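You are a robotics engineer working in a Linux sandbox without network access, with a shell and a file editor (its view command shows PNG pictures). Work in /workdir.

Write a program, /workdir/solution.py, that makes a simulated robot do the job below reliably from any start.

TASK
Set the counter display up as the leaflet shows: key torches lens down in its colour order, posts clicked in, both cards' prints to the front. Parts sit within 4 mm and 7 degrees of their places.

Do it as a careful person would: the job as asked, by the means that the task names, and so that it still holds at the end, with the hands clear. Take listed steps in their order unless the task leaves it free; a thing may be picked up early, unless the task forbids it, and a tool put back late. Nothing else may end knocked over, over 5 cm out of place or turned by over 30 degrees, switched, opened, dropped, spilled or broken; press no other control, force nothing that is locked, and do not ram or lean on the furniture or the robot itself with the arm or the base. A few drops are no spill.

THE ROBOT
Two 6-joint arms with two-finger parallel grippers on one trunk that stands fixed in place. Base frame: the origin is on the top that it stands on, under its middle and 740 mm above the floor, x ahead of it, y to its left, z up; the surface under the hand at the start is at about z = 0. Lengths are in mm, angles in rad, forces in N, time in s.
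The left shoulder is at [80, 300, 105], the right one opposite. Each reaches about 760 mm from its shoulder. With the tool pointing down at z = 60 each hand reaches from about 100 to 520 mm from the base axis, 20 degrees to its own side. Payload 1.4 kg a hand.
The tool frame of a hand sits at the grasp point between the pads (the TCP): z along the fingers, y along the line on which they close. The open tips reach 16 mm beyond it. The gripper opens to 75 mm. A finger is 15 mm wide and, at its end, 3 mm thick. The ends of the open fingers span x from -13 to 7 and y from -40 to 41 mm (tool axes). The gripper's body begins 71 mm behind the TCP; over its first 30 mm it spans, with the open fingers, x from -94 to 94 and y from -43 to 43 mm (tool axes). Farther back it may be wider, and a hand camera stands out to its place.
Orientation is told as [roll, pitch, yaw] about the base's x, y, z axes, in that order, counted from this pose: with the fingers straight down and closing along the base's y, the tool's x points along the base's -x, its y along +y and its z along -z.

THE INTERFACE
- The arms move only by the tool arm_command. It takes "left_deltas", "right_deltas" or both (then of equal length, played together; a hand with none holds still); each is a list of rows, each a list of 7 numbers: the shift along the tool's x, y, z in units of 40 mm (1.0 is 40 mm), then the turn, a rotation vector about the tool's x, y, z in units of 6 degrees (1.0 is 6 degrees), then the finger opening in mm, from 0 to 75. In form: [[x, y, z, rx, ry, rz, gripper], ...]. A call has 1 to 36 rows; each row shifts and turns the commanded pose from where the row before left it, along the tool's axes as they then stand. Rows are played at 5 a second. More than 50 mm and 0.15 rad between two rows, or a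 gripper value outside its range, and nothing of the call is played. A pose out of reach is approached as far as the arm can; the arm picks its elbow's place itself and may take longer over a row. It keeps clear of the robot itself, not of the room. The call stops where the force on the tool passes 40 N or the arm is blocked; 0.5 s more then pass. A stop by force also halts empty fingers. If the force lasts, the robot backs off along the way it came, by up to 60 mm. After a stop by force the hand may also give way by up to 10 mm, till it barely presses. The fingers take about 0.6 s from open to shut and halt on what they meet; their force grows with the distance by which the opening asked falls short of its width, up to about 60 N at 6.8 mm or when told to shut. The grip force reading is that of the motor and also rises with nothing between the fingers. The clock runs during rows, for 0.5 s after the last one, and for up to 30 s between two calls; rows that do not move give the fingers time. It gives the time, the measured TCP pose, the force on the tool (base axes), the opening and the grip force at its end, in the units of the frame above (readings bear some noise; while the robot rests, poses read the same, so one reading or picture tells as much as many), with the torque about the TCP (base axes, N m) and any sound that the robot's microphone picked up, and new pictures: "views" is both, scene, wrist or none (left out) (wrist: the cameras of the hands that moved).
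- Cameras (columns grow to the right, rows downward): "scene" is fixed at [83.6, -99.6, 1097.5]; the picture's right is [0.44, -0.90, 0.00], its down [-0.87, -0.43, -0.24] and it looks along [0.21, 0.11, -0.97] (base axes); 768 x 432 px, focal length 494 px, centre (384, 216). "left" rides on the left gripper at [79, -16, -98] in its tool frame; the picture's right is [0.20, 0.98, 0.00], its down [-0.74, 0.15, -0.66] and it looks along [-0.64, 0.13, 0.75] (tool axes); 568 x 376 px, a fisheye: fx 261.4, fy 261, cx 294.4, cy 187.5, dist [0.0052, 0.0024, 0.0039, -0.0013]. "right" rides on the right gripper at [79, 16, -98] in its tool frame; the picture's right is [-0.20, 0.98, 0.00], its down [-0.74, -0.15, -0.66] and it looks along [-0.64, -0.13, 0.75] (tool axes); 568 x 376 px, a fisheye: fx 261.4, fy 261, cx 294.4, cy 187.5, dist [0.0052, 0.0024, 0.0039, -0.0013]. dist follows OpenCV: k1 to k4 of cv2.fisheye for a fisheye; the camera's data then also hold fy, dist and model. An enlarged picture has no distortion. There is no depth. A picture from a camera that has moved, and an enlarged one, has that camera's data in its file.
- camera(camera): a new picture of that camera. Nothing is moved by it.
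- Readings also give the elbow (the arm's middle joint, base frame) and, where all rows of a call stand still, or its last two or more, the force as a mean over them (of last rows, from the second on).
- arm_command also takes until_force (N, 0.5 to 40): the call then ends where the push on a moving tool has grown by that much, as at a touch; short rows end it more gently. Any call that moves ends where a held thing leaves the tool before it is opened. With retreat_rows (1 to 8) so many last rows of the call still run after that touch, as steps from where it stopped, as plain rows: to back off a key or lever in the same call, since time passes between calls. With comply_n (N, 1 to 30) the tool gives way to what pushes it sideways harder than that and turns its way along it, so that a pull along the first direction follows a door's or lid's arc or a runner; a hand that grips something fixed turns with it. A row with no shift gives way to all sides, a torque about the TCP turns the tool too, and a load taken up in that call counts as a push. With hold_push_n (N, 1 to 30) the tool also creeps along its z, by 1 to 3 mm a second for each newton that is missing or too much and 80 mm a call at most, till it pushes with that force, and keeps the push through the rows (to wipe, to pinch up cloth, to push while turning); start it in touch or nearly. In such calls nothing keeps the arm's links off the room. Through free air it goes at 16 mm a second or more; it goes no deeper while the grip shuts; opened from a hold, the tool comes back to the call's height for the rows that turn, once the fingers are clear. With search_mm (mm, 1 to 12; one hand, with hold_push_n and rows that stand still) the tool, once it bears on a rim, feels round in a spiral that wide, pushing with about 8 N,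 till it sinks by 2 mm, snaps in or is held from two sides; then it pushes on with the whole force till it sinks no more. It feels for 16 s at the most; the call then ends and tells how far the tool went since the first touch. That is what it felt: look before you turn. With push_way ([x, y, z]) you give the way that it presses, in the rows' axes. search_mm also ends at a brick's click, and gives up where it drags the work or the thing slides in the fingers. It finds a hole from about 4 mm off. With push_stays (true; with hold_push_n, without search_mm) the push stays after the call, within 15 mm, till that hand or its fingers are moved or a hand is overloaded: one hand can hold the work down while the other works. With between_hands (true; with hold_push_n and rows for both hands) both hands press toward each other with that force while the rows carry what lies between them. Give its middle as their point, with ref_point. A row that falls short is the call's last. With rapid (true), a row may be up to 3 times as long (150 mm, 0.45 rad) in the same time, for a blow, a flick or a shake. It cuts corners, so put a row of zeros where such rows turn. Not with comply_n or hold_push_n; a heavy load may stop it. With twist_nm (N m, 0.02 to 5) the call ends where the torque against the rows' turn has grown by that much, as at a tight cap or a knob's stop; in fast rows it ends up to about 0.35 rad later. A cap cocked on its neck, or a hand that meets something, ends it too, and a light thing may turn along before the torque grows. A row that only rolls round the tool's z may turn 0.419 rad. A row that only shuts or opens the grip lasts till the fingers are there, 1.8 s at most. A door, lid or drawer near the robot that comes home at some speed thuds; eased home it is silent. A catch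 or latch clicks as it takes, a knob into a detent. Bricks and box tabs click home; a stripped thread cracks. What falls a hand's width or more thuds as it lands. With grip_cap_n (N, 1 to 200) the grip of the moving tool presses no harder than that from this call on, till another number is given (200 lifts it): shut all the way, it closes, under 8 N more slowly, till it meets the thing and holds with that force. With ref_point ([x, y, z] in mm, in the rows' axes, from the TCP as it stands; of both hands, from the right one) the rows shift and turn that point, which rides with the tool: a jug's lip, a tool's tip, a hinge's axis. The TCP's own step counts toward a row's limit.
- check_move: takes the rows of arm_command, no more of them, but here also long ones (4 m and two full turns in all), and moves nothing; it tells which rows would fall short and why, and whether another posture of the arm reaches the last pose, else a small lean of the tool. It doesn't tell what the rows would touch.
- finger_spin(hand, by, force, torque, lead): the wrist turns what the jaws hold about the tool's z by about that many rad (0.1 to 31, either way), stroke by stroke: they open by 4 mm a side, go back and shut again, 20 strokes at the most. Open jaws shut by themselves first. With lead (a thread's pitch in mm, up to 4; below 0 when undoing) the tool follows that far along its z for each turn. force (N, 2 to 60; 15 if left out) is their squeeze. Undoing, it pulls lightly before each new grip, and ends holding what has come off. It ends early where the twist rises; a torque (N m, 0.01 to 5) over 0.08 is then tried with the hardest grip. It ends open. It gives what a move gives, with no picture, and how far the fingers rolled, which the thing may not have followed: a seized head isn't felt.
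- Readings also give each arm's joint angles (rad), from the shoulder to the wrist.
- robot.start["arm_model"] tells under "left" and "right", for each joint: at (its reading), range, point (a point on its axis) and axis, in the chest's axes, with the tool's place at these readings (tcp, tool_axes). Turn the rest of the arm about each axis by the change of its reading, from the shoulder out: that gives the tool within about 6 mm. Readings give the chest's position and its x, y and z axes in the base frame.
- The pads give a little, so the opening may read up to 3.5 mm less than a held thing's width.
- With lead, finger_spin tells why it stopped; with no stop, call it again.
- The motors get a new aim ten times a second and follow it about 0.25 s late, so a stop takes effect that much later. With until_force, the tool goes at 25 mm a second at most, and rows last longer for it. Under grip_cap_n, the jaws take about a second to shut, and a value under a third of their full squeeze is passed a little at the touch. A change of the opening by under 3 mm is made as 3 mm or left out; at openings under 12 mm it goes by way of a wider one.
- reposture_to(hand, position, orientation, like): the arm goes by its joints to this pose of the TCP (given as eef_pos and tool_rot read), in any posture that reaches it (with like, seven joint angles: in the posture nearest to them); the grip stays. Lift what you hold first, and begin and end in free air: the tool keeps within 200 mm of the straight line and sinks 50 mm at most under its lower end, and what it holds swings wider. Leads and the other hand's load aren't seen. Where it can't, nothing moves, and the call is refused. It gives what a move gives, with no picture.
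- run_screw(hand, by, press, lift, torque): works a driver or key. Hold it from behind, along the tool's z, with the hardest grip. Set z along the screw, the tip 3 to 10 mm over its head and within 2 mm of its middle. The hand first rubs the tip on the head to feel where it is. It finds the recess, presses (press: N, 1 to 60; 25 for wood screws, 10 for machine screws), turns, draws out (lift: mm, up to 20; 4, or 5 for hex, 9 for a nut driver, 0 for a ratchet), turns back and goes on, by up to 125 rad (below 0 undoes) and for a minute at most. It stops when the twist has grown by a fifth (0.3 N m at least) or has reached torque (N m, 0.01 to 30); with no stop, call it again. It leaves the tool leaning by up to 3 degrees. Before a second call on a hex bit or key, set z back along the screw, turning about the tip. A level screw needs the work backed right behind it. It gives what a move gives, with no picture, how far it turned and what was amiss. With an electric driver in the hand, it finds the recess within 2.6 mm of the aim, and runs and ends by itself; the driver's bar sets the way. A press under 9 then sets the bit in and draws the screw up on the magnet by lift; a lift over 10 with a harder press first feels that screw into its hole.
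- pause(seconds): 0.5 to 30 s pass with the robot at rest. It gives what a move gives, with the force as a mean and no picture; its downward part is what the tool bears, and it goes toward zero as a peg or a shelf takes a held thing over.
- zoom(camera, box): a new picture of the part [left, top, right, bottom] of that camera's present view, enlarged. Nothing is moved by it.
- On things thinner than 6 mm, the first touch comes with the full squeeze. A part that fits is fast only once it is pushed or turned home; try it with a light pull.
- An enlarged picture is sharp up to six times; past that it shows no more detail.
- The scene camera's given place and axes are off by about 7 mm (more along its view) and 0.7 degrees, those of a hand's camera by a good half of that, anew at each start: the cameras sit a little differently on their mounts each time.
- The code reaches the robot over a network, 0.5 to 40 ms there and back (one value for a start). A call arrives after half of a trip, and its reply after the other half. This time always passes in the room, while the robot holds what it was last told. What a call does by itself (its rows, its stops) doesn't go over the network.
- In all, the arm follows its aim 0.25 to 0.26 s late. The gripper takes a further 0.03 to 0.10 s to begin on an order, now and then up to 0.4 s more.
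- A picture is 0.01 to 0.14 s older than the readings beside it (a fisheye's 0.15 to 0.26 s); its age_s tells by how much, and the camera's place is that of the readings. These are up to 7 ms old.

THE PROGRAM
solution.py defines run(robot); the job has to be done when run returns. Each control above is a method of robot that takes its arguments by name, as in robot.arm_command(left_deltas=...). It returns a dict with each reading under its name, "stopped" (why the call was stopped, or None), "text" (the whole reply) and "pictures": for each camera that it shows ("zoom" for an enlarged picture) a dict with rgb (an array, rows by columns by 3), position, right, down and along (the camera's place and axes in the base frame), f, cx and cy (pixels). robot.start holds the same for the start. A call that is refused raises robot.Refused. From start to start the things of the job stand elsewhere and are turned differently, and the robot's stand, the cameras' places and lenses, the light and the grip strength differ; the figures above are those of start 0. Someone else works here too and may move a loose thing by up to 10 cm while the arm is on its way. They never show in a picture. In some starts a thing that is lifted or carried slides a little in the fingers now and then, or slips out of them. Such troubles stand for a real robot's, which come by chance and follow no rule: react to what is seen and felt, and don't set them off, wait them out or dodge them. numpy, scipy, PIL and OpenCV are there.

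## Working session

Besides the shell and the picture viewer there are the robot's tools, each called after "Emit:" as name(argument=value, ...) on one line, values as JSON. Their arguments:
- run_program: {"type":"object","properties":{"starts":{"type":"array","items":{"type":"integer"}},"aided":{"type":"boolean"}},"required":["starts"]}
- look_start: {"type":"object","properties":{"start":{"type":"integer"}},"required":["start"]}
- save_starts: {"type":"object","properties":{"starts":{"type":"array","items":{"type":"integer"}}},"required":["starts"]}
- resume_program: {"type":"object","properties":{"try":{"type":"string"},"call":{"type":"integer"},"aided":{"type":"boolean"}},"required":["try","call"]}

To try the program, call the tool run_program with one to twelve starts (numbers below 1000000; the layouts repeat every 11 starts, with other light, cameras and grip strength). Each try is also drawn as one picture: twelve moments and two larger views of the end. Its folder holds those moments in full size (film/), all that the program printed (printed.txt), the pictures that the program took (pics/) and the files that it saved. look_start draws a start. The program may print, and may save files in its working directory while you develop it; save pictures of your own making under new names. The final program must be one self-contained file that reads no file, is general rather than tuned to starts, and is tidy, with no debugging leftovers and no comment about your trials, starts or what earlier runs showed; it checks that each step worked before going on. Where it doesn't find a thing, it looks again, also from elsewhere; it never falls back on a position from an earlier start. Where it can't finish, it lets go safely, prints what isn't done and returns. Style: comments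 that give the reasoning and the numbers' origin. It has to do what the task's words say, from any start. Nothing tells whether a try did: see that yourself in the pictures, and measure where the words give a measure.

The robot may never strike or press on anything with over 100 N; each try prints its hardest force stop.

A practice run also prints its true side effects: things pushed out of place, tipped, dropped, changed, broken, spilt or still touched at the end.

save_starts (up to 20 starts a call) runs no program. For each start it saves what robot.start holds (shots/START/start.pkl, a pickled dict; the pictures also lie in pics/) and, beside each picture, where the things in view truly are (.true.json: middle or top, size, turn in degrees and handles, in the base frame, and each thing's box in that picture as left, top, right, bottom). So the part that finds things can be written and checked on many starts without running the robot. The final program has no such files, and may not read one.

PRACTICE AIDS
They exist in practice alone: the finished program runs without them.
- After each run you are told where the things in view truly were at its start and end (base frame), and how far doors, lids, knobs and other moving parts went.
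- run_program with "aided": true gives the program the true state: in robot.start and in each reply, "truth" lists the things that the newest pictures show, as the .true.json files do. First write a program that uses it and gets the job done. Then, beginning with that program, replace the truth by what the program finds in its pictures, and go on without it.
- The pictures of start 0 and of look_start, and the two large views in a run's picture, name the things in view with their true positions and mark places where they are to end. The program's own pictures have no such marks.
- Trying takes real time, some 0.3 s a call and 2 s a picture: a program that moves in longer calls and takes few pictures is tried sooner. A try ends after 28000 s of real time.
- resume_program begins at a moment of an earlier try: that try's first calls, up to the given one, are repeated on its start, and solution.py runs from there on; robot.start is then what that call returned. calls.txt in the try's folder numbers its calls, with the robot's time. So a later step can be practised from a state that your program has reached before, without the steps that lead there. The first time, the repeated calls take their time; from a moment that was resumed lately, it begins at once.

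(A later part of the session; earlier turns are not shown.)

```bash
cd /workdir && cat src/g_hand.py src/c_arm.py
```

```text
# ----------------------------------------------------------------------------
# Moving a hand
# ----------------------------------------------------------------------------
def pose_in(reply, side):
    T = shift(*reply[side + "_eef_pos"])
    T[:3, :3] = Rotation.from_euler("xyz", reply[side + "_tool_rot"]).as_matrix()
    return T @ POINTING_DOWN


def camera_in(picture):
    T = shift(*picture["position"])
    T[:3, :3] = Rotation.from_matrix(np.array([picture["right"], picture["down"], picture["along"]]).T).as_matrix()
    return T


def straight(A, B, pace, swing=0.12):
    """Poses from A to B, at most pace mm and swing rad apart."""
    distance, angle = apart(A, B)
    n = int(np.ceil(max(distance / pace, angle / swing, 1)))
    return [between(A, B, (k + 1) / n) for k in range(n)]


def released(width):
    """The opening that lets go: 4 mm a side, less for a card, which has the torches close behind it."""
    return np.minimum(width + np.minimum(width + 2, 8), 75)


class Hand(Arm):
    """An arm with its controls. It keeps the commanded pose, since rows count from there."""

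    # A joint comes to rest this far behind its command (rad); measured on stairs of small steps.
    FRICTION = np.array([0.002, 0.0035, 0.002, 0.004, 0.0045, 0.0045])
    # The joints' springs (N m/rad), from the torques read while pressing.
    STIFFNESS = np.array([80, 80, 80, 10, 10, 10])
    # Points whose travel stands for that of the whole hand.
    OUTLIERS = np.array([(0, 0, 0), (90, 0, -100), (-90, 0, -100), (-44, 0, -200)], float)

    def __init__(self, cell, side, start):
        foot = np.add(start["chest position"], start["arm_model"][side]["point"][0])
        super().__init__(cell.belief, side, shift(*foot[:2].round()))
        self.cell, self.aim, self.ordered = cell, pose_in(start, side), 75.0
        self.droop, self.held_width, self.failures = np.zeros(6), 0.0, 0
        # Drawn back and raised, the left arm also turned away from the work.
        self.rest = np.array([0.5 if side == "left" else 0.0, -0.65, 1.8, 1.25, 0, 0])
        self.take(start)

    def take(self, reply):
        self.read(pose_in(reply, self.side))
        self.opening = reply[self.side + "_gripper_width"]

    def bodies(self):
        """What the cameras see of the arm; the fingers come first."""
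        fingers = [Fixture(shape, shift(y=side * self.opening / 2), self) for side, shape in zip((1, -1), FINGER_SHAPES)]
        return fingers + [Fixture(shape, np.eye(4), self) for shape in (WRIST_SHAPE, CAMERA_SHAPES[self.side])] + [
            Fixture(shape, self.frames()[k]) for k, shape in LINK_SHAPES.items()]

    def load(self):
        return () if self.held is None else apply(self.held.local, self.held.kind.points)

    def grasp(self):
        """The present hold, told like one of a kind's grasps."""
        return inv(self.held.local), self.held_width, released(self.held_width), 0.0

    def emptied(self):
        return self.opening < max(self.held_width - 8, 0.4 * self.held_width)

    def command(self, poses, opening=None, **options):
        """Plays poses, given as the motors read them. Returns the last reply."""
        self.ordered = self.ordered if opening is None else float(np.clip(opening, 0, 75))
        for first in range(0, len(poses), 36):
            part = poses[first:first + 36]
            steps = [to_vector(inv(a) @ b) for a, b in zip([self.aim] + part, part)]
            rows = [[*map(float, d[:3] / 40), *map(float, d[3:] / (6 * DEG)), self.ordered] for d in steps]
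            reply = self.cell.call("arm_command", **{self.side + "_deltas": rows}, **options)
            short = "out of reach" in reply["text"]
            # After a stop, a row that fell short or a call that feels its way, the command is where the tool is.
            gave = reply["stopped"] or short or "hold_push_n" in options
            self.aim = self.reading(self.q) if gave else part[-1]
            if self.held is not None and self.emptied():
                raise Trouble(f"the {self.held.name} has left the {self.side} hand")
            if short or (reply["stopped"] and "until_force" not in options):
                raise Trouble(f"the {self.side} arm stopped short: {reply['stopped'] or 'out of reach'}")
        return reply

    def jaws(self, opening, squeeze=200):
        """Opens to that width, or shuts with that force."""
        self.command([self.aim] * 2, opening, grip_cap_n=squeeze)

    def aim_at(self, pose):
        """The command under which the tool comes to rest at this true pose, and the posture there."""
        q = self.posture(pose)
        if leeway(q) < -0.02:
            raise NoWay(f"the {self.side} arm cannot reach a pose")
        lead = self.droop + self.FRICTION * np.tanh((q - self.q) / 0.004)
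        return self.reading(np.clip(q + lead, LOWEST, HIGHEST)), q

    def glide(self, pose, pace=20.0, free=True, **options):
        """Goes straight to a true pose. In free air, what it misses by goes into the next aim."""
        aim, q = self.aim_at(pose)
        reply = self.command(straight(self.aim, aim, pace), **options)
        if free:
            self.droop = np.clip(self.droop + 0.6 * (q - self.q), -0.06, 0.06)
        return reply

    def press(self, posture, point, force):
        """Commands each joint just so far beyond a posture that the hand presses straight down at a point.
        A command that merely lay lower would also push sideways, enough to tip the display."""
        levers = [np.cross(T[:3, joint[1]], point - T[:3, 3])[2] / 1000 for T, joint in zip(self.frames_at(posture), JOINTS)]
        aim = self.reading(np.clip(posture + self.droop - force * np.array(levers) / self.STIFFNESS, LOWEST, HIGHEST))
        self.command(straight(self.aim, aim, 8) + [aim] * 2)

    def trace(self, postures):
        """Goes slowly through postures that lie close together."""
        poses = [self.aim]
        for pose in self.reading(np.clip(postures + self.droop, LOWEST, HIGHEST)):
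            poses += straight(poses[-1], pose, 15, 0.08)
        self.command(poses[1:])

    def settle(self, pose, near, point=(0, 0, 0), axis=Z, tries=5):
        """Goes to a pose till a point of the tool is that near to its place, and twice as near across an axis."""
        for _ in range(tries):
            miss = apply(self.pose, point) - apply(pose, point)
            along = miss @ axis
            if norm(miss - along * axis) < near and abs(along) < 2 * near and apart(self.pose, pose)[1] < 0.015 * near:
                return
            self.glide(pose)

    def strides(self, a, b):
        """How far the hand goes (mm) between postures."""
        points = [apply(joint_frames(q)[6], self.OUTLIERS) for q in (a, b)]
        return norm(points[0] - points[1], axis=-1).max(-1)

    def route(self, goal, obstacles, opening, margin=18.0):
        """Postures from here to the goal that keep the margin: the shortest way over a net of trial postures."""
        ends, load = np.array([self.q, goal]), self.load()
        at_ends = self.clearance(ends, obstacles, opening, load=load)

        def spare(q):
            # Close to an end the way needs little more room than the end itself has.
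            needed = np.min([0.8 * min(gap, 1.25 * gap) - 1 + 0.2 * self.strides(q, end) for gap, end in zip(at_ends, ends)], 0)
            return np.minimum(self.clearance(q, obstacles, opening, load=load) - np.minimum(needed, margin),
                              leeway(q) - min(leeway(ends).min() - 0.01, 0.03))

        def leg(a, b):
            return np.linspace(a, b, 3 + int(np.abs(b - a) @ (500, 500, 400, 250, 200, 100) / 20))

        if spare(leg(*ends)).min() > 0:
            return ends
        random, tools = self.cell.random, self.frames_at(ends)[6]
        raised = [moved(T, way * d) for T in tools for way in (Z, -T[:3, 2]) for d in (15, 35, 60, 100, 150)]
        raised = self.posture(np.array(raised))
        for count in (40, 100, 250):
            along = np.clip(random.uniform(-0.3, 1.3, (6 * count, 1)), 0, 1)
            nodes = ends[0] + along * (goal - ends[0]) + random.normal(size=(6 * count, 6)) * random.uniform(0.05, 0.6, (6 * count, 1))
            nodes = np.vstack([raised, nodes])
            nodes = nodes[leeway(nodes) > 0.02]
            nodes = np.vstack([ends, nodes[spare(nodes) > 0][:count]])
            lengths = norm((nodes[:, None] - nodes) * (1, 1, 1, 0.7, 0.7, 0.4), axis=2) + 0.05
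            clear = set()
            for _ in range(4 * count):
                total, before = dijkstra(lengths, indices=0, return_predecessors=True)
                if not np.isfinite(total[1]):
                    break
                way = [1]
                while way[0]:
                    way.insert(0, before[way[0]])
                for a, b in zip(way, way[1:]):
                    if (a, b) not in clear and spare(leg(nodes[a], nodes[b])).min() <= 0:
                        lengths[a, b] = lengths[b, a] = np.inf
                        break
                    clear.add((a, b))
                else:
                    return nodes[way]
        raise NoWay(f"no free way for the {self.side} arm")

    def make_room(self, postures, opening):
        """Parks the other arm if it is idle and in the way of these postures."""
        other = self.cell.other(self)
        if other.held is None and np.abs(other.q - other.rest).max() > 0.1:
            if self.clearance(postures, Obstacles(other.blocks(), -np.inf), opening, load=self.load()).min() < 30:
                other.park()

    def travel(self, goal, opening=None):
        """Goes to a posture round all that is known, more slowly where there is little room."""
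        widest = max(opening or 0, self.opening)
        if goal is not self.rest:
            self.make_room(np.linspace(self.q, goal, 20), widest)
        obstacles = self.cell.obstacles(self, transit=True)
        way, poses = self.route(goal, obstacles, widest), []
        for a, b in zip(way, way[1:]):
            q = np.linspace(a, b, 60)
            tools = self.reading(q)
            pace = np.clip(self.clearance(q[1:], obstacles, widest, load=self.load()) + 10, 15, 45)
            swing = Rotation.from_matrix(np.swapaxes(tools[1:, :3, :3], 1, 2) @ tools[:-1, :3, :3]).magnitude()
            rows = np.maximum.reduce([self.strides(q[1:], q[:-1]) / pace, swing / 0.13, np.full(59, np.abs(b - a).max() / 59 / 0.16)])
            rows = np.r_[0, np.cumsum(rows)] + 1e-9 * np.arange(60)
            # Half a row at each end of a leg eases the start and keeps the late arm from cutting the corner.
            at = np.linspace(0, rows[-1], 2 * int(np.ceil(rows[-1])) + 1)
            t = np.interp(np.r_[at[1::2], rows[-1]], rows, np.linspace(0, 1, 60))
            poses += list(self.reading(a + t[:, None] * (b - a)))
        self.command(straight(self.aim, poses[0], 20) + poses[1:], opening)
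        self.droop = np.clip(goal - self.q - self.FRICTION * np.tanh((goal - way[-2]) / 0.004), -0.06, 0.06) * 0.7

    def park(self):
        self.travel(self.rest)

    def rise(self):
        """From the start straight up over the posts' height; the wrist gets that high only when it leans."""
        self.glide(shift(*self.pose[:2, 3], 210) @ turn(z=self.q[0]) @ turn(y=-20 * DEG) @ POINTING_DOWN)

    def way_out(self, tool, opening):
        """The freest straight way (a vector) on which the open fingers come to a grasp or leave it."""
        self.make_room(self.posture(tool[None]), opening)
        obstacles, back = self.cell.obstacles(self), tool[:3, :3] @ FINGER_BACK
        # Straight back or up is best; else any way will do that keeps the fingers in their planes.
        ways = [back, Z, -tool[:3, 2], unit(Z - tool[:3, 2])] + [(tool @ turn(y=a * DEG))[:3, 2] for a in range(0, 360, 30)]
        options = []
        for (k, way), length in itertools.product(enumerate(ways), (28, 50)):
            q = self.posture(moved(tool, np.outer(np.linspace(0.15, 1, 7), way * length)))
            spare = leeway(q).min()
            if spare > min(0.01, leeway(self.posture(tool))):
                gaps = self.clearance(q, obstacles, opening, True)
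                worth = min(gaps.min(), 3) * 2 + min(gaps[-1], 10) / 2 + min(gaps[-1], 25) / 8 + min(spare, 0.1) * 30 + length / 25
                options.append((worth - 1.5 * (k > 3), way * length))
        worth, way = max(options, key=lambda option: option[0], default=(-np.inf, None))
        if worth < -20:
            raise NoWay(f"the {self.side} arm has no way in or out")
        return way

    def back_out(self):
        """Draws the open fingers back, farther if they are still beside something."""
        for _ in range(3):
            self.glide(moved(self.pose, self.way_out(self.pose, self.opening)), pace=10)
            if self.clearance(self.q[None], self.cell.obstacles(self), self.opening, True)[0] > 6:
                return
# ----------------------------------------------------------------------------
# The arm and the hand as a model
# ----------------------------------------------------------------------------
# From robot.start["arm_model"]: each joint's offset from the one before, its axis and its zero.
JOINTS = [((0, 0, 0), 2, 0), ((20, 0, 105), 1, 0), ((0, 0, 264), 1, -np.pi / 2),
          ((245, 0, 60), 1, -np.pi / 2), ((0, 0, -74), 0, 0), ((0, 0, 0), 2, 0)]
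POINTING_DOWN = np.diag([-1.0, 1, -1, 1])
FLANGE = shift(-44, 0, -166.3) @ POINTING_DOWN
# The joints' ranges, narrowed where the arm would swing behind the robot, fold up or stretch out straight.
LOWEST = np.array([-1.9, -1.2, 0.65, -1.535, -1.535, -2.059])
HIGHEST = np.array([1.9, 2.059, 2.95, 1.535, 1.535, 2.059])

# A finger, measured in the hand cameras' pictures. At each z of the tool: its back and front x, and its inner
# and outer face, counted from half the opening.
FINGER = np.array([[15.7, -4.8, 6.6, 0.0, 2.5], [-11.5, -27.5, 7.0, 0.4, 7.0], [-35.0, -47.6, 7.2, 1.8, 16.2],
                   [-52.2, -72.6, 7.0, 3.6, 24.6], [-60.7, -82.0, 7.0, 3.7, 24.7]])
TIP = FINGER[0, 0]
FINGER_BACK = np.array([-0.34, 0, -0.94])  # along the wedge's middle
PALM = ((-94, 5), (-45, 45), (-100, -62))
HAND_ENDS = np.array([(x, s * y, z, r) for s in (1, -1) for x, y, z, r in (
    (0, 38, TIP, 0), (85, 8, -105, 29), (-94, 45, -62, 0), (5, 45, -62, 0), (-76, 27, -83, 20))])
# Balls (x, y, z, radius) round the links, in the frames of joints 2 to 4; sizes from the scene pictures.
LINK_BALLS = {1: [(0, 0, z, 45) for z in (60, 110, 160, 210)] + [(0, 0, 264, 55)],
              2: [(45, 0, 45, 50)] + [(x, 0, 60, 40) for x in (100, 150, 200)],
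              3: [(0, 0, 0, 48), (40, 0, -35, 38), (45, 0, -74, 38), (0, 0, -74, 38)]}


def joint_frames(q):
    """The frames of the six joints and of the tool over the arm's foot, for an array of postures."""
    frames, T = [], np.eye(4)
    for i, (offset, axis, zero) in enumerate(JOINTS):
        T = T @ shift(*offset) @ spin(axis, q[..., i] + zero)
        frames.append(T)
    return frames + [T @ FLANGE]


def joint_angles(T):
    """The postures, elbow up, that put the tool at the poses T over the arm's foot; NaN out of reach."""
    wrist = T @ inv(FLANGE)
    x, y, z = np.moveaxis(wrist[..., :3, 3], -1, 0)
    q1 = np.arctan2(y, x)
    M = spin(2, -q1) @ wrist
    pitch = np.arctan2(M[..., 0, 2], M[..., 2, 2])
    r, h = np.hypot(x, y) + 74 * np.sin(pitch) - 20, z + 74 * np.cos(pitch) - 105
    upper, fore, d = 264, np.hypot(245, 60), np.hypot(r, h)
    with np.errstate(invalid="ignore"):
        q2 = np.arctan2(r, h) - np.arccos((upper ** 2 + d ** 2 - fore ** 2) / (2 * upper * d))
        q3 = np.pi - np.arccos((upper ** 2 + fore ** 2 - d ** 2) / (2 * upper * fore)) + np.arctan2(60, 245)
    return np.stack([q1, q2, q3, pitch - q2 - q3 + np.pi, np.arcsin(np.clip(-M[..., 1, 2], -1, 1)),
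                     np.arctan2(M[..., 1, 0], M[..., 1, 1])], -1)


def leeway(q):
    """How far each posture is from a joint's end or from folding the hand into the arm (rad); negative beyond."""
    postures = np.reshape(q, (-1, 6))
    spare = np.nan_to_num(np.minimum(postures - LOWEST, HIGHEST - postures).min(1), nan=-1.0)
    near = spare > -0.05
    frames = joint_frames(postures[near])
    # By check_move, the robot keeps its hand this far from the axes of its first link and of its upper arm.
    for T, length, radius in ((frames[0], 100, 82), (frames[1], 264, 54)):
        p = apply(inv(T) @ frames[6], HAND_ENDS[:, :3])
        p[..., 2] -= p[..., 2].clip(0, length)
        spare[near] = np.minimum(spare[near], (norm(p, axis=2) - HAND_ENDS[:, 3] - radius).min(1) / 200)
    return spare.reshape(np.shape(q)[:-1])


def finger_points(levels, pitch):
    """Points on both faces of the finger that lies toward +y, with the jaws shut."""
    points = []
    for z in levels:
        back, front, inner, outer = (np.interp(-z, -FINGER[:, 0], FINGER[:, k]) for k in range(1, 5))
        points.append(box(np.linspace(back, front, 2 + int((front - back) / pitch)), (inner, outer), [z]))
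    return np.vstack(points)


class Arm(Frame):
    """The true pose of a hand's tool, as it follows from the joints' readings and the belief."""

    FINE = finger_points((TIP, 12, 8, 3, -3, -11.5, -20, -28, -35, -44, -52.2, -60.7), 8)
    COARSE = finger_points((TIP, 2, -11.5, -35, -52.2), 30)
    # Found by watching one part from many postures: the gears' play, and how the joints yield per metre of
    # level lever to the hand's weight. Whatever else the model lacks also goes into the play.
    PLAY = np.array([0.1, 0.05, 0.06, 0.15, 0.2, 0.4]) * DEG
    SAG = np.array([0, 0.011, 0.014, 0.075, 0.11, 0])

    def __init__(self, belief, side, foot):
        super().__init__(belief, foot, spread(8, 3, 0.8, 0.3))
        self.side = side
        self.zeros = belief.add(np.array([1, 1, 1, 3, 3, 3]) * DEG)
        self.sag = belief.add(0.6 * self.SAG + 1e-4)
        self.play = belief.add(self.PLAY)
        self.q, self.levers, self.opening = np.zeros(6), np.zeros(6), 75.0
        self.camera = self.lens = self.held = None
        self.cached = (None, None)

    def read(self, reading):
        """Takes the tool's pose as the motors tell it."""
        q = joint_angles(inv(self.home) @ reading)
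        travel = np.abs(q - self.q).max()
        self.belief.fade(self.play, np.exp(-travel / 0.4 - min(travel / 0.05, 1) * 0.15), np.diag(self.PLAY ** 2))
        self.q, self.levers = q, self.levers_at(q)

    def doubt(self, P, times):
        """Widens a covariance by what a false fit may have done to the calibration: some 2 mm at the hand."""
        P[self.part, self.part] += np.diag((times * spread(1, 1, 0.05, 0.05)) ** 2)
        P[self.zeros, self.zeros] += np.diag((times * np.array([0.1, 0.15, 0.15, 0.3, 0.3, 0.3]) * DEG) ** 2)

    @staticmethod
    def levers_at(q):
        frames = joint_frames(q)
        weight = apply(frames[6], (-44, 0, -100))
        return np.stack([np.cross(T[..., :3, joint[1]], T[..., :3, 3] - weight)[..., 2]
                         for T, joint in zip(frames, JOINTS)], -1) / 1000

    def errors(self, levers):
        x = self.belief.x
        return x[self.zeros] + x[self.play] + (self.SAG + x[self.sag]) * levers

    def frames_at(self, q):
        foot = self.local
        return [foot @ T for T in joint_frames(q + self.errors(self.levers_at(q)))]

    def frames(self):
        q = self.q + self.errors(self.levers)
        key = q.tobytes() + self.belief.x[self.part].tobytes()
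        if key != self.cached[0]:
            self.cached = (key, self.local @ np.array(joint_frames(q)))
        return self.cached[1]

    @property
    def pose(self):
        return self.frames()[6]

    def twists(self):
        A = np.zeros((6, len(self.belief.x)))
        A[:, self.part] = twist_map(self.local)
        joints = np.array([twist_map(T)[:, 3 + joint[1]] for T, joint in zip(self.frames(), JOINTS)]).T
        A[:, self.zeros] = A[:, self.play] = joints
        A[:, self.sag] = joints * self.levers
        return A

    def posture(self, poses):
        """The readings at which the tool truly has these poses."""
        q = joint_angles(inv(self.local) @ poses)
        return q - self.errors(self.levers_at(q))

    def reading(self, q):
        return self.home @ joint_frames(q)[6]

    def hand_balls(self, opening, fine=False, load=()):
        """Centres (in the tool's frame, for each opening) and radii of balls round the hand and its load."""
        finger, eye = self.FINE if fine else self.COARSE, apply(self.camera.local, (0, 0, -10))
        balls = [(*p, 0) for p in np.vstack([finger, finger * [1, -1, 1]])]
        balls += [(*p, 3) for p in box((-94, -60, -28, 5), (-45, 0, 45), [-62])]
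        balls += [(*p, 23) for p in box((-76, -44, -13), (-27, 0, 27), [-83])] + [(-44, 0, -125, 39), (*eye, 24)]
        balls += [(*(eye * t + np.array([-15, 0, -120]) * (1 - t)), 16) for t in (0.25, 0.5, 0.75)]
        balls = np.array(balls + [(*p, 0) for p in load], float)
        sides = np.r_[np.repeat([0.5, -0.5], len(finger)), np.zeros(len(balls) - 2 * len(finger))]
        return balls[:, :3] + np.multiply.outer(opening, sides)[..., None] * Y, balls[:, 3]

    def hand_clearance(self, tools, obstacles, opening, fine=False):
        centres, radii = self.hand_balls(opening, fine)
        return obstacles.clearance(apply(tools, centres), radii)

    def clearance(self, q, obstacles, opening, fine=False, load=()):
        """The least gap to the obstacles for each posture; load holds points of a held thing."""
        frames = self.frames_at(q)
        centres, radii = self.hand_balls(opening, fine, load)
        links = np.concatenate([apply(frames[k], np.array(balls)[:, :3]) for k, balls in LINK_BALLS.items()], 1)
        return np.minimum(obstacles.clearance(apply(frames[6], centres), radii),
                          obstacles.clearance(links, np.array([ball[3] for balls in LINK_BALLS.values() for ball in balls])))

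    def hand_blocks(self, opening):
        """The hand as an obstacle, in the tool's frame. A finger's wedge is a stack of thin blocks."""
        blocks = [block(*PALM), block((-78, -10), (-34, 34), (-166, -100), 34)]
        levels = (TIP, 9, 2, -5, -12, -20, -28, -36, -48, -62)
        for end, root in zip(levels, levels[1:]):
            points = finger_points((end, root), 100) + [0, opening / 2, 0]
            xs, ys, zs = np.array([points.min(0), points.max(0)]).T
            blocks += [block(xs, side * ys, zs) for side in (1, -1)]
        eye = self.camera.local
        return blocks + placed(eye, [block((-14, 14), (-14, 14), (-26, 3))]) + [
            block((-15, eye[0, 3]), sorted((eye[1, 3] * 1.5, -eye[1, 3] / 2)), (-128, -102))]

    def blocks(self, q=None, opening=None):
        """The whole arm as an obstacle."""
        frames = self.frames() if q is None else self.frames_at(q)
        blocks = placed(frames[6], self.hand_blocks(self.opening if opening is None else opening))
        for k, balls in LINK_BALLS.items():
            blocks += placed(frames[k], [block((x - r, x + r), (y - r, y + r), (z - 0.8 * r, z + 0.8 * r), r)
                                         for x, y, z, r in balls])
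        return blocks
```

```bash
cd /workdir && cat src/d_parts.py; cat dev/sum.py dev/st.py dev/hooks.py
```

```text
# ----------------------------------------------------------------------------
# The parts. All sizes were measured by fitting these shapes to close pictures. Each has its origin in the
# middle of its underside, x to the right and y to the back as it stands in the display.
# ----------------------------------------------------------------------------
COLOURS = {"table": (135, 155, 168), "navy": (70, 76, 100), "black": (62, 62, 60), "white": (215, 212, 200),
           "grey": (135, 135, 133), "red": (200, 55, 50), "yellow": (220, 178, 45), "green": (70, 170, 80),
           "purple": (150, 95, 190), "blue": (45, 75, 150), "print": (175, 172, 160)}
TORCH_COLOURS = ("red", "yellow", "green", "purple")
HALF_TURN = turn(z=np.pi)
BASE_TOP, RACK_TOP, POST_LENGTH, GROOVE_FOOT, CUP_DEPTH, CAP_DEPTH = 10.0, 6.0, 155.0, 85.0, 15.0, 8.0
CUPS = (-72, -24, 24, 72)
LEAFLET_LEAN = turn(x=-31.2 * DEG)
LEAFLET_DISCS = apply(LEAFLET_LEAN, [(x, 0, z) for z in (55.1, 31.3) for x in (66, 89.2, 112.4, 135.2)])


def plate(hx, hy, radius, top, y=0.0):
    arc = radius * np.array([(np.cos(a) - 1, np.sin(a) - 1) for a in np.linspace(0, np.pi / 2, 5)]) + [hx, hy]
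    return [(sx * u, y + sy * v, z) for u, v in arc for sx, sy, z in box((1, -1), (1, -1), (0, top))]


def wall(thickness, foot, top, lead):
    """The section of a wall round a seat, from the inside out, with its chamfered lead-in."""
    return [(0, foot), (thickness, foot), (thickness, top), (lead, top), (0, top - 1.15 * lead)]


def collar(x, y, hx, hy, section):
    """Four walls round a seat with the inner half sizes hx and hy."""
    outer = section[1][0]
    return ([[(x + e * (hx + outer), y + s * (hy + u), z) for u, z in section for e in (1, -1)] for s in (1, -1)]
            + [[(x + s * (hx + u), y + e * hy, z) for u, z in section for e in (1, -1)] for s in (1, -1)])


def cup(x, foot, sides=20):
    # The polygon is a little wider than the circle, so that it has the same mean radius.
    angles, wider = np.linspace(0, 2 * np.pi, sides + 1), 1 + (np.pi / sides) ** 2 / 3
    return [[(x + wider * (13.63 + u) * np.cos(a), wider * (13.63 + u) * np.sin(a), z)
             for u, z in wall(3.37, foot, foot + CUP_DEPTH, 1.6) for a in pair] for pair in zip(angles, angles[1:])]


def oval(hx, front, back, z, power=2.0, sides=20):
    """A level section; a power over 2 makes it squarer than an ellipse."""
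    angles = np.arange(sides) * 2 * np.pi / sides
    c, s = np.cos(angles), np.sin(angles)
    r = (np.abs(c) ** power + np.abs(s) ** power) ** (-1 / power)
    return np.c_[hx * r * c, (back + front) / 2 + (back - front) / 2 * r * s, np.full(sides, z)]


def painted(solids, colour):
    return [Piece(corners, colour) for corners in solids]


def outline_of(blocks, colour):
    """A rough shape from blocks."""
    return Shape([Piece(apply(T, np.array(plate(hx, hy, r, 2 * hz)) - [0, 0, hz]), colour) for T, (hx, hy, hz, r) in blocks])


def pinches(at, closing, approach, width, depth, leans, cost=0.0, room=8.0):
    """Grasps (tool pose, width, opening, cost) that take a spot depth mm behind the fingertips.

    A positive lean tilts the hand toward its camera. The finger is a wedge whose middle runs 20 degrees off
    the tool's z, so a lean near that centres it on the spot and gives the camera its best view."""
    pad = shift(*(-FINGER_BACK * depth - (1, 0, TIP)))
    return [(from_axes(sign * np.array(closing), approach, np.array(at, float)) @ turn(y=-lean * DEG) @ pad,
             width, min(width + 2 * room, 75), cost + ((lean - 15) / (35 if lean > 15 else 25)) ** 2)
            for sign in (1, -1) for lean in leans]


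def level(angle):
    return np.array([np.cos(angle * DEG), np.sin(angle * DEG), 0])


def lying(shape, *turns):
    """The poses in which a shape rests on the table after these turns."""
    return [moved(T, -Z * apply(T, shape.corners)[:, 2].min()) for T in turns]


class Kind:
    """One sort of part: how it looks, what room it takes, how it rests and how it may be taken."""

    def __init__(self, name, shape, blocks, rests=(np.eye(4),), grasps=(), squeeze=25, twins=(np.eye(4),), signs=None,
                 flats=None):
        self.name, self.shape, self.blocks, self.rests = name, shape, blocks, rests
        # If flats is given, it is steady enough to be set in only with the pads closing along that axis.
        self.grasps, self.squeeze, self.twins, self.flats = list(grasps), squeeze, twins, flats
        # It is sought by the colours in signs and by a rough shape. It most likely rests in the first way.
        self.oddness = [0.0] + [0.2 if T[2, 2] ** 2 > 0.9 else 0.1 for T in rests[1:]]
        self.yaws = (0, 360)
        colour = shape.pieces[0].colour
        self.signs = signs or (("white", "grey") if colour in ("white", "grey") else (colour,))
        self.sketch = shape if len(shape.pieces) < 12 else outline_of(blocks, colour)
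        # Points along the blocks' edges, for the room that it needs while it is carried.
        points = []
        for T, size in blocks:
            for k in range(3):
                spans = [(-h, h) for h in size[:3]]
                spans[k] = np.linspace(-size[k], size[k], 2 + int(size[k] / 15))
                points.append(apply(T, box(*spans)))
        self.points = np.unique(np.vstack(points).round(3), axis=0)


LEANS = (-45, -30, -15, 0, 12, 24, 36, 48, 60)
ALL_LEANS = range(-60, 121, 15)
ON_SIDES = (turn(x=np.pi / 2), turn(x=-np.pi / 2))
BOTH_WAYS = (np.eye(4), HALF_TURN)


def base_kind():
    solids = [plate(116, 72, 6, BASE_TOP)] + collar(0, -63.2, 40.6, 2, wall(3.7, BASE_TOP, 19.6, 1.5))
    blocks = [block((-116, 116), (-72, 72), (0, BASE_TOP), 6), block((-44.3, 44.3), (-68.9, -57.5), (0, 19.6))]
    for y in (20.9, -29.1):
        solids += collar(0, y, 96.65, 20.63, wall(3.2, BASE_TOP, 14.7, 1.2))
    for x in (-100, 100):
        solids += collar(x, 59.05, 9.2, 7.2, wall(3.6, BASE_TOP, 30, 1.5))
        blocks += [block((x - 12.8, x + 12.8), (48.2, 69.9), (0, 30)), block((0.966 * x, x), (-53, 44.7), (0, 14.7))]
    blocks += [block((-100, 100), ys, (0, 14.7)) for ys in ((-53, -49.7), (-8.5, 0.3), (41.5, 44.7))]
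    # It is too wide for the hand; the two ribs between its pockets run over its centre of mass.
    grasps = pinches((0, -4.1, 13.4), Y, -Z, 8.8, 1.5, (0, 8, 16), room=9)
    return Kind("base", Shape(painted(solids, "navy")), blocks, grasps=grasps, squeeze=60)


def step_kind(name, height):
    deck = height - CUP_DEPTH
    shape = Shape(painted([box((-96, 96), (-20, 20), (0, deck))] + [p for x in CUPS for p in cup(x, deck)], "white"))
    blocks = [block((-96, 96), (-20, 20), (0, deck))] + [block((x - 17, x + 17), (-17, 17), (deck, height), 17) for x in CUPS]
    grasps = pinches((0, 0, max(deck - 10, 5)), Y, -Z, 40, 8 if deck > 15 else 1.5, LEANS, room=6)
    for x, angle in itertools.product(CUPS[1:3], range(0, 180, 30)):
        grasps += pinches((x, 0, height - 5), level(angle), -Z, 34, 6, LEANS, 0.5 + deck / 30, room=4.5)
    for side in (Y, -Y):  # for a step that lies on its side
        grasps += pinches((0, 0, deck / 2) + 8 * side, Z, -side, deck, 8, LEANS, 2, room=6)
    grasps += pinches((0, 0, deck / 2), Y, Z, 40, 8, LEANS, 2, room=6)
    return Kind(name, shape, blocks, lying(shape, np.eye(4), *ON_SIDES, turn(x=np.pi)), grasps, 35, BOTH_WAYS)


def torch_kind(colour):
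    """Its z runs from the lens to the tail, and its white crank lies toward -y."""
    head = [oval(r, -r, r, z) for r, z in ((12.9, 0), (12.65, 7), (12.3, 14), (10.35, 22))]
    body = [oval(*s, 2.2) for s in ((9.6, -10, 10.5, 22), (9.7, -13.8, 14.6, 26), (10.6, -15.2, 17, 31), (11.6, -15.6, 17.9, 38),
                                    (11.4, -15.8, 17.7, 45), (10.45, -15.1, 16.5, 51), (8.85, -12, 14.1, 56),
                                    (6.7, -8.1, 10.7, 59.5), (3.3, -1.8, 5.8, 62.4))]
    rim = oval(6.6, -19.2, 18.3, 0, 3.4)[:, :2]
    crank = [(k * x - 0.4 - 0.02 * z, y, 40.5 + m * z) for x, z in rim
             for k, y, m in ((1, -13.4, 1), (0.86, -17.2 + 1.6 * max(0, z / 18.5) ** 2 - 0.02 * z, 0.9))]
    lens = [Piece(np.vstack([oval(r, -r, r, z) for z in (front, 1)]), name) for r, front, name in ((10.4, -0.04, "grey"), (8.95, -0.08, "white"))]
    shape = Shape(painted([np.vstack(head), np.vstack(body)], colour) + [Piece(crank, "white")] + lens, True)
    blocks = [block((-12.8, 12.8), (-12.8, 12.8), (0, 23), 12.8), block((-11.5, 11.5), (-15, 18), (25, 56), 10.5),
              block((-7, 7), (-10, 13), (56, 62.5), 6), block((-5, 5), (-18, -12), (22, 50), 3), block((-4, 4), (-16.4, -12), (50, 59), 2)]
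    # It lies on its head's rim and its body, rolled 15 degrees toward the crank.
    rests = [shift(z=12.8) @ turn(y=93 * DEG) @ turn(z=roll * DEG) for roll in (165, 15)] + [np.eye(4)]
    # The flats of the body are for setting it in; the head is for picking it up. Neither touches the crank or
    # the switch beside the neck.
    grasps = [(T, w, o, cost + 3 * (T[1, 0] > 0)) for T, w, o, cost in pinches((0, 0, 42), X, -Z, 23, 10, (0, 15, 25, 35, 50))]
    for angle in (-30, -15, 0, 15, 30, 150, 165, 180, 195, 210):
        grasps += pinches((0, 0, 8), level(angle + 90), -level(angle), 25.3, 7.5, LEANS)
    # Close to an arm's foot the camera may bar these; then it is drawn out by its belly or by its two ends.
    for angle in (-15, 0, 15, 165, 180, 195):
        grasps += pinches((0, 0, 42), level(angle + 90), -level(angle), 35, 4, LEANS, 2.5)
        grasps += pinches((0, 1, 31.2), Z, -level(angle), 62.4, 3, LEANS, 4)
    return Kind(colour + " torch", shape, blocks, rests, grasps, 20, flats=X)


def post_kind():
    top = POST_LENGTH
    lips = [[(x * hx, s * y, z) for x in (1, -1) for hx, y, z in (
        (9, 2.1, GROOVE_FOOT), (9, 7, GROOVE_FOOT), (9, 7, top - 3), (9, 2.1, top - 3), (8, 6, top), (8, 3.65, top))] for s in (1, -1)]
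    web = [(x * hx, s * 2.1, z) for x in (1, -1) for s in (1, -1) for hx, z in ((3.1, GROOVE_FOOT), (3.1, top - 3.2), (1.55, top))]
    shape = Shape(painted([box((-9, 9), (-7, 7), (0, GROOVE_FOOT)), web] + lips, "white"))
    grasps = []
    for closing, across, width in ((X, Y, 18), (Y, X, 14)):
        # From a lean of 36 degrees on, the post's foot is out of the camera's view.
        for leans, cost in ((LEANS[:6], 0), (LEANS[6:] + (75,), 1.5)):
            grasps += pinches((0, 0, top - 16), closing, -Z, width, 10, leans, cost)
        for side in (across, -across):
            grasps += pinches((0, 0, 85), closing, side, width, 3.5, LEANS, 2)
    return Kind("post", shape, [block((-9, 9), (-7, 7), (0, top))],
                lying(shape, np.eye(4), ON_SIDES[0], turn(y=np.pi / 2)), grasps, 40, BOTH_WAYS)


def card_kind(name, hx, height, prints):
    """A card with the patches of its print, (colour, corners), on the side toward -y."""
    face = [(s * x, z) for s in (1, -1) for x, z in ((hx - 2, 0), (hx, 2), (hx, height))]
    pieces = [Piece([(x, y, z) for x, z in face for y in (-1.5, 1.5)], "white")]
    pieces += [Piece([(x, y, z) for x, z in corners for y in (-1.52 - 0.01 * k, -1.4)], colour)
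               for k, (colour, corners) in enumerate(prints)]
    shape = Shape(pieces)
    depth = height / 10
    grasps = pinches((0, 0, height - depth), Y, -Z, 3, depth, range(-60, 61, 10), room=7)
    for side in (Y, -Y):  # for a card that lies flat
        grasps += pinches((0, 0, height / 2) + 0.3 * side, Z, -side, height, 0.5, (0,), 4, room=6)
    return Kind(name, shape, [block((-hx, hx), (-1.5, 1.5), (0, height))], lying(shape, *ON_SIDES), grasps, 20,
                signs=["white", "grey"] + [colour for colour, _ in prints])


def cap_kind():
    shape = Shape([Piece([(a * x, b * y, z) for a in (1, -1) for b in (1, -1)
                          for x, y, z in ((12, 10, 0), (12, 10, 13), (8, 6, 16))], "navy")])
    grasps = []
    for closing, width in ((X, 24), (Y, 20)):
        grasps += pinches((0, 0, 8), closing, -Z, width, 4, range(-45, 226, 15))
    rests = lying(shape, np.eye(4), ON_SIDES[0], turn(y=np.pi / 2), turn(x=np.pi))
    return Kind("cap", shape, [block((-12, 12), (-10, 10), (0, 16))], rests, grasps, 20, BOTH_WAYS)


def rack_kind():
    """The holder in which the posts and cards stand at first; its origin is under the price card."""
    solids, blocks = [plate(124, 44, 3, RACK_TOP, 26)], [block((-124, 124), (-18, 70), (0, RACK_TOP))]
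    grasps = []
    for x, y, hx, hy, top in ((-100, 0, 9.8, 7.8, 26), (100, 0, 9.8, 7.8, 26), (0, 0, 40.8, 2.1, 16), (0, 52, 97.2, 2.1, 20)):
        solids += collar(x, y, hx, hy, wall(3.2, RACK_TOP, top, 1.2))
        blocks.append(block((x - hx - 3.2, x + hx + 3.2), (y - hy - 3.2, y + hy + 3.2), (0, top)))
        if x:
            grasps += pinches((x, 0, 18), X, -Z, 26, 6, LEANS) + pinches((x, 0, 18), Y, -Z, 22, 6, LEANS)
    return Kind("rack", Shape(painted(solids, "grey")), blocks, grasps=grasps, squeeze=60)


def patch(xs, zs):
    return list(itertools.product(xs, zs))


def leaflet_kind():
    """A leaning board. Its panel "FROM ABOVE" is a dark frame round two pale strips, with a disc for each torch."""
    def sheet(xs, zs, layer, colour):
        return Piece(apply(LEAFLET_LEAN, box(xs, (-0.05 * layer, 1), zs)), colour)

    panel = [sheet((45.4, 155.7), (10.3, 78.8), 1, "navy")] + [sheet((55, 146), zs, 2, "print") for zs in ((22.5, 40), (46.5, 64))]
    kind = Kind("leaflet", Shape([sheet((-211.5, 211.5), (0, 300), 0, "white")] + panel),
                placed(LEAFLET_LEAN, [block((-214, 214), (-2, 150), (0, 303))]), signs=("navy", "black") + TORCH_COLOURS)
    kind.sketch = Shape([sheet((33, 168), (2, 86), 0, "white")] + panel)
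    kind.yaws = (-130, -49)  # it faces the robot
    return kind


BASE, RACK, POST, CAP, LEAFLET = base_kind(), rack_kind(), post_kind(), cap_kind(), leaflet_kind()
LOW_STEP, TALL_STEP = step_kind("low step", 23), step_kind("tall step", 47)
TORCHES = {colour: torch_kind(colour) for colour in TORCH_COLOURS}
HEADER = card_kind("header card", 96.5, 60, [("blue", patch((-96, 96), (0.6, 59.4))), ("white", oval(12, 16.7, 43.3, 0)[:, :2] - (77, 0)),
                                             ("white", patch((-70, -56.5), (21.5, 38.5))),
                                             ("yellow", patch([-56.5], (23.2, 36.8)) + patch([96], (1.5, 58.5)))])
PRICE = card_kind("price card", 40, 34, [("red", patch((-39.4, 39.4), (0.6, 33.2))), ("white", oval(24, 11.5, 30.8, 0, 6, 32)[:, :2])])
FINGER_SHAPES = [Shape(painted([finger_points(pair, 100) * [1, side, 1] for pair in zip(FINGER[:, 0], FINGER[1:, 0])], "black"))
                 for side in (1, -1)]
WRIST_SHAPE = outline_of([block(*PALM), block((-77, -11), (-33, 33), (-166, -100), 33)], "black")
CAMERA_SHAPES = {side: Shape(painted([box((68, 108), (y - 18, y + 18), (-132, -92)),
                                      np.vstack([box([75], (y - 9, y + 9), (-128, -108)), box([-15], (-9, 9), (-135, -110))])], "black"))
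                 for side, y in (("left", -16), ("right", 16))}
LINK_SHAPES = {k: Shape([Piece(np.vstack([box(*[(v - 0.9 * r, v + 0.9 * r) for v in ball]) for *ball, r in balls]), "black")])
               for k, balls in LINK_BALLS.items()}
"""sum.py RUN [start]: the troubles of a batch, or with a start the plan steps too"""
import sys,re,glob,os
run=sys.argv[1]
for d in sorted(glob.glob('/workdir/runs/%s_start%s'%(run,sys.argv[2] if len(sys.argv)>2 else '*')),key=lambda d:int(d.split('start')[1])):
    if not os.path.exists(d+'/log.txt'): continue
    L=open(d+'/log.txt').read().split('\n');out=[];last=None;done=[];cur=''
    for i,l in enumerate(L):
        m=re.match(r'\[(\d+) c(\d+) (\d+)s\] (.*)',l)
        if not m:
            if 'Error' in l: out.append(l)
            continue
        n,c,t,s=m.groups();k=None
        if s.startswith('PLAN'): cur=' '.join(s.split(' cost')[0].split()[1:]);k=s.split(' at ')[0] if len(sys.argv)>2 else None
        if 'TROUBLE' in s and not (i and 'TROUBLE' in L[i-1]): k='TR '+s.split('TROUBLE ')[1]
        elif 'lower False' in s: k='lowerF '+cur
        elif '>>' in s and 'snap' not in s: k=s.strip()[:150]
        elif s.startswith('> lose') or s.startswith('> clear_away') or s.startswith('> move rack'): k=s[2:]
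        if k:
            if k==last: out[-1]+=',%s'%n
            else: out.append('%s @L%d v%s'%(k,i+1,n))
            last=k
    print('==',d.split('/')[-1],'views',n,'calls',c,t,'s unseen',sum('UNSEEN' in l for l in L),'steps',sum('] PLAN' in l for l in L),'|',open(d+'/printed.txt').read().strip().split('\n')[-2][:100] if os.path.exists(d+'/printed.txt') else '')
    for o in out[:int(os.environ.get('N',14))]: print('   ',o[:200])
    if len(out)>int(os.environ.get('N',14)): print('    ...',len(out))
"""load a pickled state of a run against a fake robot"""
import sys;sys.path.insert(0,'/workdir/dev')
from snap import *
def state(run,name):
    r=Fake('/workdir/runs/%s/start.pkl'%run,L);c=restore(r,'/workdir/runs/%s/state/%s.pkl'%(run,name))
    for k,h in c.hands.items(): r.T[k]=h.reading(h.q);r.g[k]=h.opening
    Dev.quiet=True;return c
def blame(c,h,q,obst=None,opening=None):
    named=[('fixed%d'%k,[b]) for k,b in enumerate(c.fixed_blocks())]+[(t.name,t.blocks()) for t in c.things if t.known and not t.rides_on(h)]+[('arm',c.other(h).blocks())]
    g=[(float(h.clearance(q[None],Obstacles(b,-np.inf),opening or h.opening,load=h.load())[0]),n) for n,b in named]
    return [(round(a,1),n) for a,n in sorted(g)[:4]]
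"""dev-only instrumentation, appended to the sources in practice runs"""
import builtins,pickle,time,sys,os,traceback
import warnings;warnings.filterwarnings('ignore',message='Gimbal')
np.set_printoptions(precision=2,suppress=True,linewidth=220)
class Dev:
    n=0;calls=0;t=0;log=None;t0=time.time();truth=None;view=None;cell=None
def note(*a):
    if Dev.log is None: Dev.log=open('log.txt','w')
    Dev.log.write('[%d c%d %.0fs] '%(Dev.n,Dev.calls,time.time()-Dev.t0)+' '.join(str(v) for v in a)+'\n');Dev.log.flush()
def brief(T): return '(%.0f %.0f %.0f | %s)'%(*T[:3,3],' '.join('%.0f'%v for v in Rotation.from_matrix(T[:3,:3]).as_euler('xyz',degrees=True)))
class Wrapped:
    def __init__(s,robot): s.r=robot;s.start=robot.start;s.Refused=robot.Refused;Dev.truth=robot.start.get('truth');RESUME or pickle.dump(robot.start,open('start.pkl','wb'))
    def __getattr__(s,name):
        def f(**k):
            Dev.calls+=1;r=getattr(s.r,name)(**k);Dev.truth=r.get('truth') or Dev.truth
            if name=='zoom': Dev.picture=r['pictures']['zoom'];Dev.cam=k['camera']
            else:
                Dev.reply={a:b for a,b in r.items() if a not in('pictures','truth')}
                extra=[l for l in r['text'].split('\n') if not l.startswith(('time','left_','right_','chest','left joints','right joints'))]
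                if extra or r['stopped']: note('  >>',name,r['stopped'],extra)
            return r
        return f
def overlay(view,marks,x=None):
    b=view.camera.belief;x0=b.x
    if x is not None: b.x=x
    im=getattr(view,'im',None)
    if im is None: im=np.clip(view.rgb[:,:,::-1]*1.15,0,255).astype(np.uint8)
    for m in marks:
        for p,o in zip(m.projection()[0],m.agreement()): cv2.circle(im,tuple(np.round(p*16).astype(int).clip(-99999,99999)),14,(0,255,0) if o else (0,0,255),-1,cv2.LINE_AA,4)
    b.x=x0;view.im=im;return im
_vi=View.__init__
def _view_init(s,*a):
    _vi(s,*a);Dev.n+=1;s.n=Dev.n;Dev.view=s
View.__init__=_view_init
def snapshot(name=None):
    c=Dev.cell;os.makedirs('snap',exist_ok=True)
    d=dict(x=c.belief.x,P=c.belief.P.astype(np.float64),picture={k:v for k,v in Dev.picture.items() if k!='rgb'},png=cv2.imencode('.png',Dev.picture['rgb'])[1],cam=Dev.cam,truth=Dev.truth,
      things=[(t.name,t.found,t.home,t.slack,None if t.parent is None else (t.parent.side if isinstance(t.parent,Arm) else c.things.index(t.parent))) for t in c.things],
      hands={k:(h.q,h.levers,h.opening,h.camera.home,h.aim,None if h.held is None else c.things.index(h.held)) for k,h in c.hands.items()},scene=c.scene_camera.home,wall=c.side_wall,far_left=c.far_left,tints=c.tints)
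    pickle.dump(d,open('snap/%s.pkl'%(name or '%03d'%Dev.n),'wb'))
_cv=Cell.view
def _cell_view(s,*a,**k):
    v=_cv(s,*a,**k);Dev.cell=s;snapshot();return v
Cell.view=_cell_view
_seek=Fit.seek
def _fit_seek(s,*a,**k):
    r=_seek(s,*a,**k)
    if not getattr(Dev,'quiet',False):
        os.makedirs('look',exist_ok=True);im=overlay(s.view,s.marks,s.x);cv2.imwrite('look/%03d.jpg'%s.view.n,im)
        b=s.belief;before=[inv(s.view.camera.pose)@t.pose for t in s.things];x0=b.x;b.x=s.x;after=[inv(s.view.camera.pose)@t.pose for t in s.things];b.x=x0
        note('  fit',Dev.cam,getattr(s.things[0],'name','finger')+'+'*(len(s.things)-1),'match %.2f surprise %.0f n %d'%(s.match,s.surprise,sum(map(len,s.marks))),'moved',' '.join('%.1f/%.1f'%(apart(p,q)[0],apart(p,q)[1]/DEG) for p,q in zip(before[:1],after)))
    return r
Fit.seek=_fit_seek
_rec=recognise
def recognise(view,group,spot):
    Dev.quiet=True
    try: r=_rec(view,group,spot)
    finally: Dev.quiet=False
    f=Fit(view,group,view.camera.belief.P);f.refine(f.start,(.8,));os.makedirs('look',exist_ok=True);cv2.imwrite('look/%03d.jpg'%view.n,overlay(view,f.marks,f.x))
    note('  rec',Dev.cam,group[0].name,spot.round(),r,'match %.2f colour %.2f'%(f.match,colour_match(f)) if r else '',brief(group[0].pose) if r else '');return r
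TRUE={'base':'display base','post':'display post','cap':'post cap'}
def versus(t):
    n='key torch' if 'torch' in t.name else TRUE.get(t.name,t.name);c=[x for x in Dev.truth or [] if x['name']==n]
    if not c: return ''
    x=min(c,key=lambda x:norm(x['centre']-t.centre));y=np.arctan2(t.pose[1,0],t.pose[0,0])/DEG
    return 'vs truth %s'%(t.centre-x['centre']).round(1)+('' if 'torch' in n else ' yaw %.1f tilt %s'%((y-x['yaw']+180)%360-180,x['tilt']))

def _named():
    G=globals();N={}
    for k,v in G.items():
        if isinstance(v,type) and v.__module__==Belief.__module__: N['class',k]=v
    for v in list(G.values())+list(TORCHES.values()):
        if isinstance(v,Kind): N['kind',v.name]=v;N['shape',v.name]=v.shape
    return N
def save(name=None):
    c=Dev.cell;os.makedirs('state',exist_ok=True);ids={id(v):k for k,v in _named().items()};ids[id(c.robot)]=('robot',)
    class P(pickle.Pickler):
        def persistent_id(s,o): return ids.get(id(o))
    with open('state/%s.pkl'%(name or Dev.calls),'wb') as f: P(f).dump((c,Dev.n,Dev.calls,Dev.truth))
def restore(robot,path):
    N=_named();N['robot',]=robot
    class U(pickle.Unpickler):
        def persistent_load(s,k): return N[tuple(k)]
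    c,Dev.n,Dev.calls,Dev.truth=U(open(path,'rb')).load();Dev.cell=c;return c

_pr=Hand.press
def _press(s,posture,point,force):
    r=_pr(s,posture,point,force);note('    press',force,'F',Dev.reply[s.side+'_contact_force'],'moved',(s.pose[:3,3]-s.frames_at(posture)[6][:3,3]).round(1),'open',s.opening);return r
Hand.press=_press

def traced(cls,names):
    for name in names:
        def wrap(f,name=name):
            def g(s,*a,**k):
                def show(v): return v.side if isinstance(v,Arm) else v.name if isinstance(v,Thing) else ''
                note('>',name,*filter(None,map(show,(s,)+a)))
                try: r=f(s,*a,**k)
                except Trouble as e: note('<',name,'TROUBLE',e);raise
                if name in('lower',): note('<',name,r)
                return r
            return g
        setattr(cls,name,wrap(getattr(cls,name)))
traced(Worker,['take','grip','set_in','hand_over','lay_down','move','clear_away','lower','let_go','second_eye','press_home']);traced(Hand,['park'])
_ns=Plan.next_step
def _next(s,seat,*a,**k):
    r=_ns(s,seat,*a,**k);note('PLAN',s.thing.name,r[0].side,r[1],'cost %.1f'%s.cost,'at',brief(s.thing.pose),brief(r[2][0]) if r[1]=='take' else '');return r
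Plan.next_step=_next
_gl=Hand.glide
def _glide(s,pose,*a,**k):
    r=_gl(s,pose,*a,**k);d=to_vector(inv(pose)@s.pose);note('    glide',s.side,brief(pose),'miss',(s.pose[:3,3]-pose[:3,3]).round(1),'%.1f'%(norm(d[3:])/DEG),'F',r[s.side+'_contact_force'],'open',s.opening);return r
Hand.glide=_glide
_br=Worker.bring
def _bring(s,thing,seat):
    _br(s,thing,seat);d,a=seat.miss(thing);note('DONE',thing.name,'miss %.1f %.1f'%(d,a/DEG),versus(thing))
Worker.bring=_bring
for _n in('take','set_in','hand_over','lay_down'):
    def _w(f):
        def g(s,*a,**k):
            r=f(s,*a,**k);save();note('STATE',Dev.calls);return r
        return g
    setattr(Worker,_n,_w(getattr(Worker,_n)))

_fo=Cell.follow
def _follow(s,view,things):
    r=_fo(s,view,things)
    if not r: note('  UNSEEN',things[0].name)
    return r
Cell.follow=_follow

def print(*a,**k):
    if a and str(a[0]).endswith('trying again'): note('SAY',*a)
    else: builtins.print(*a,**k)
```

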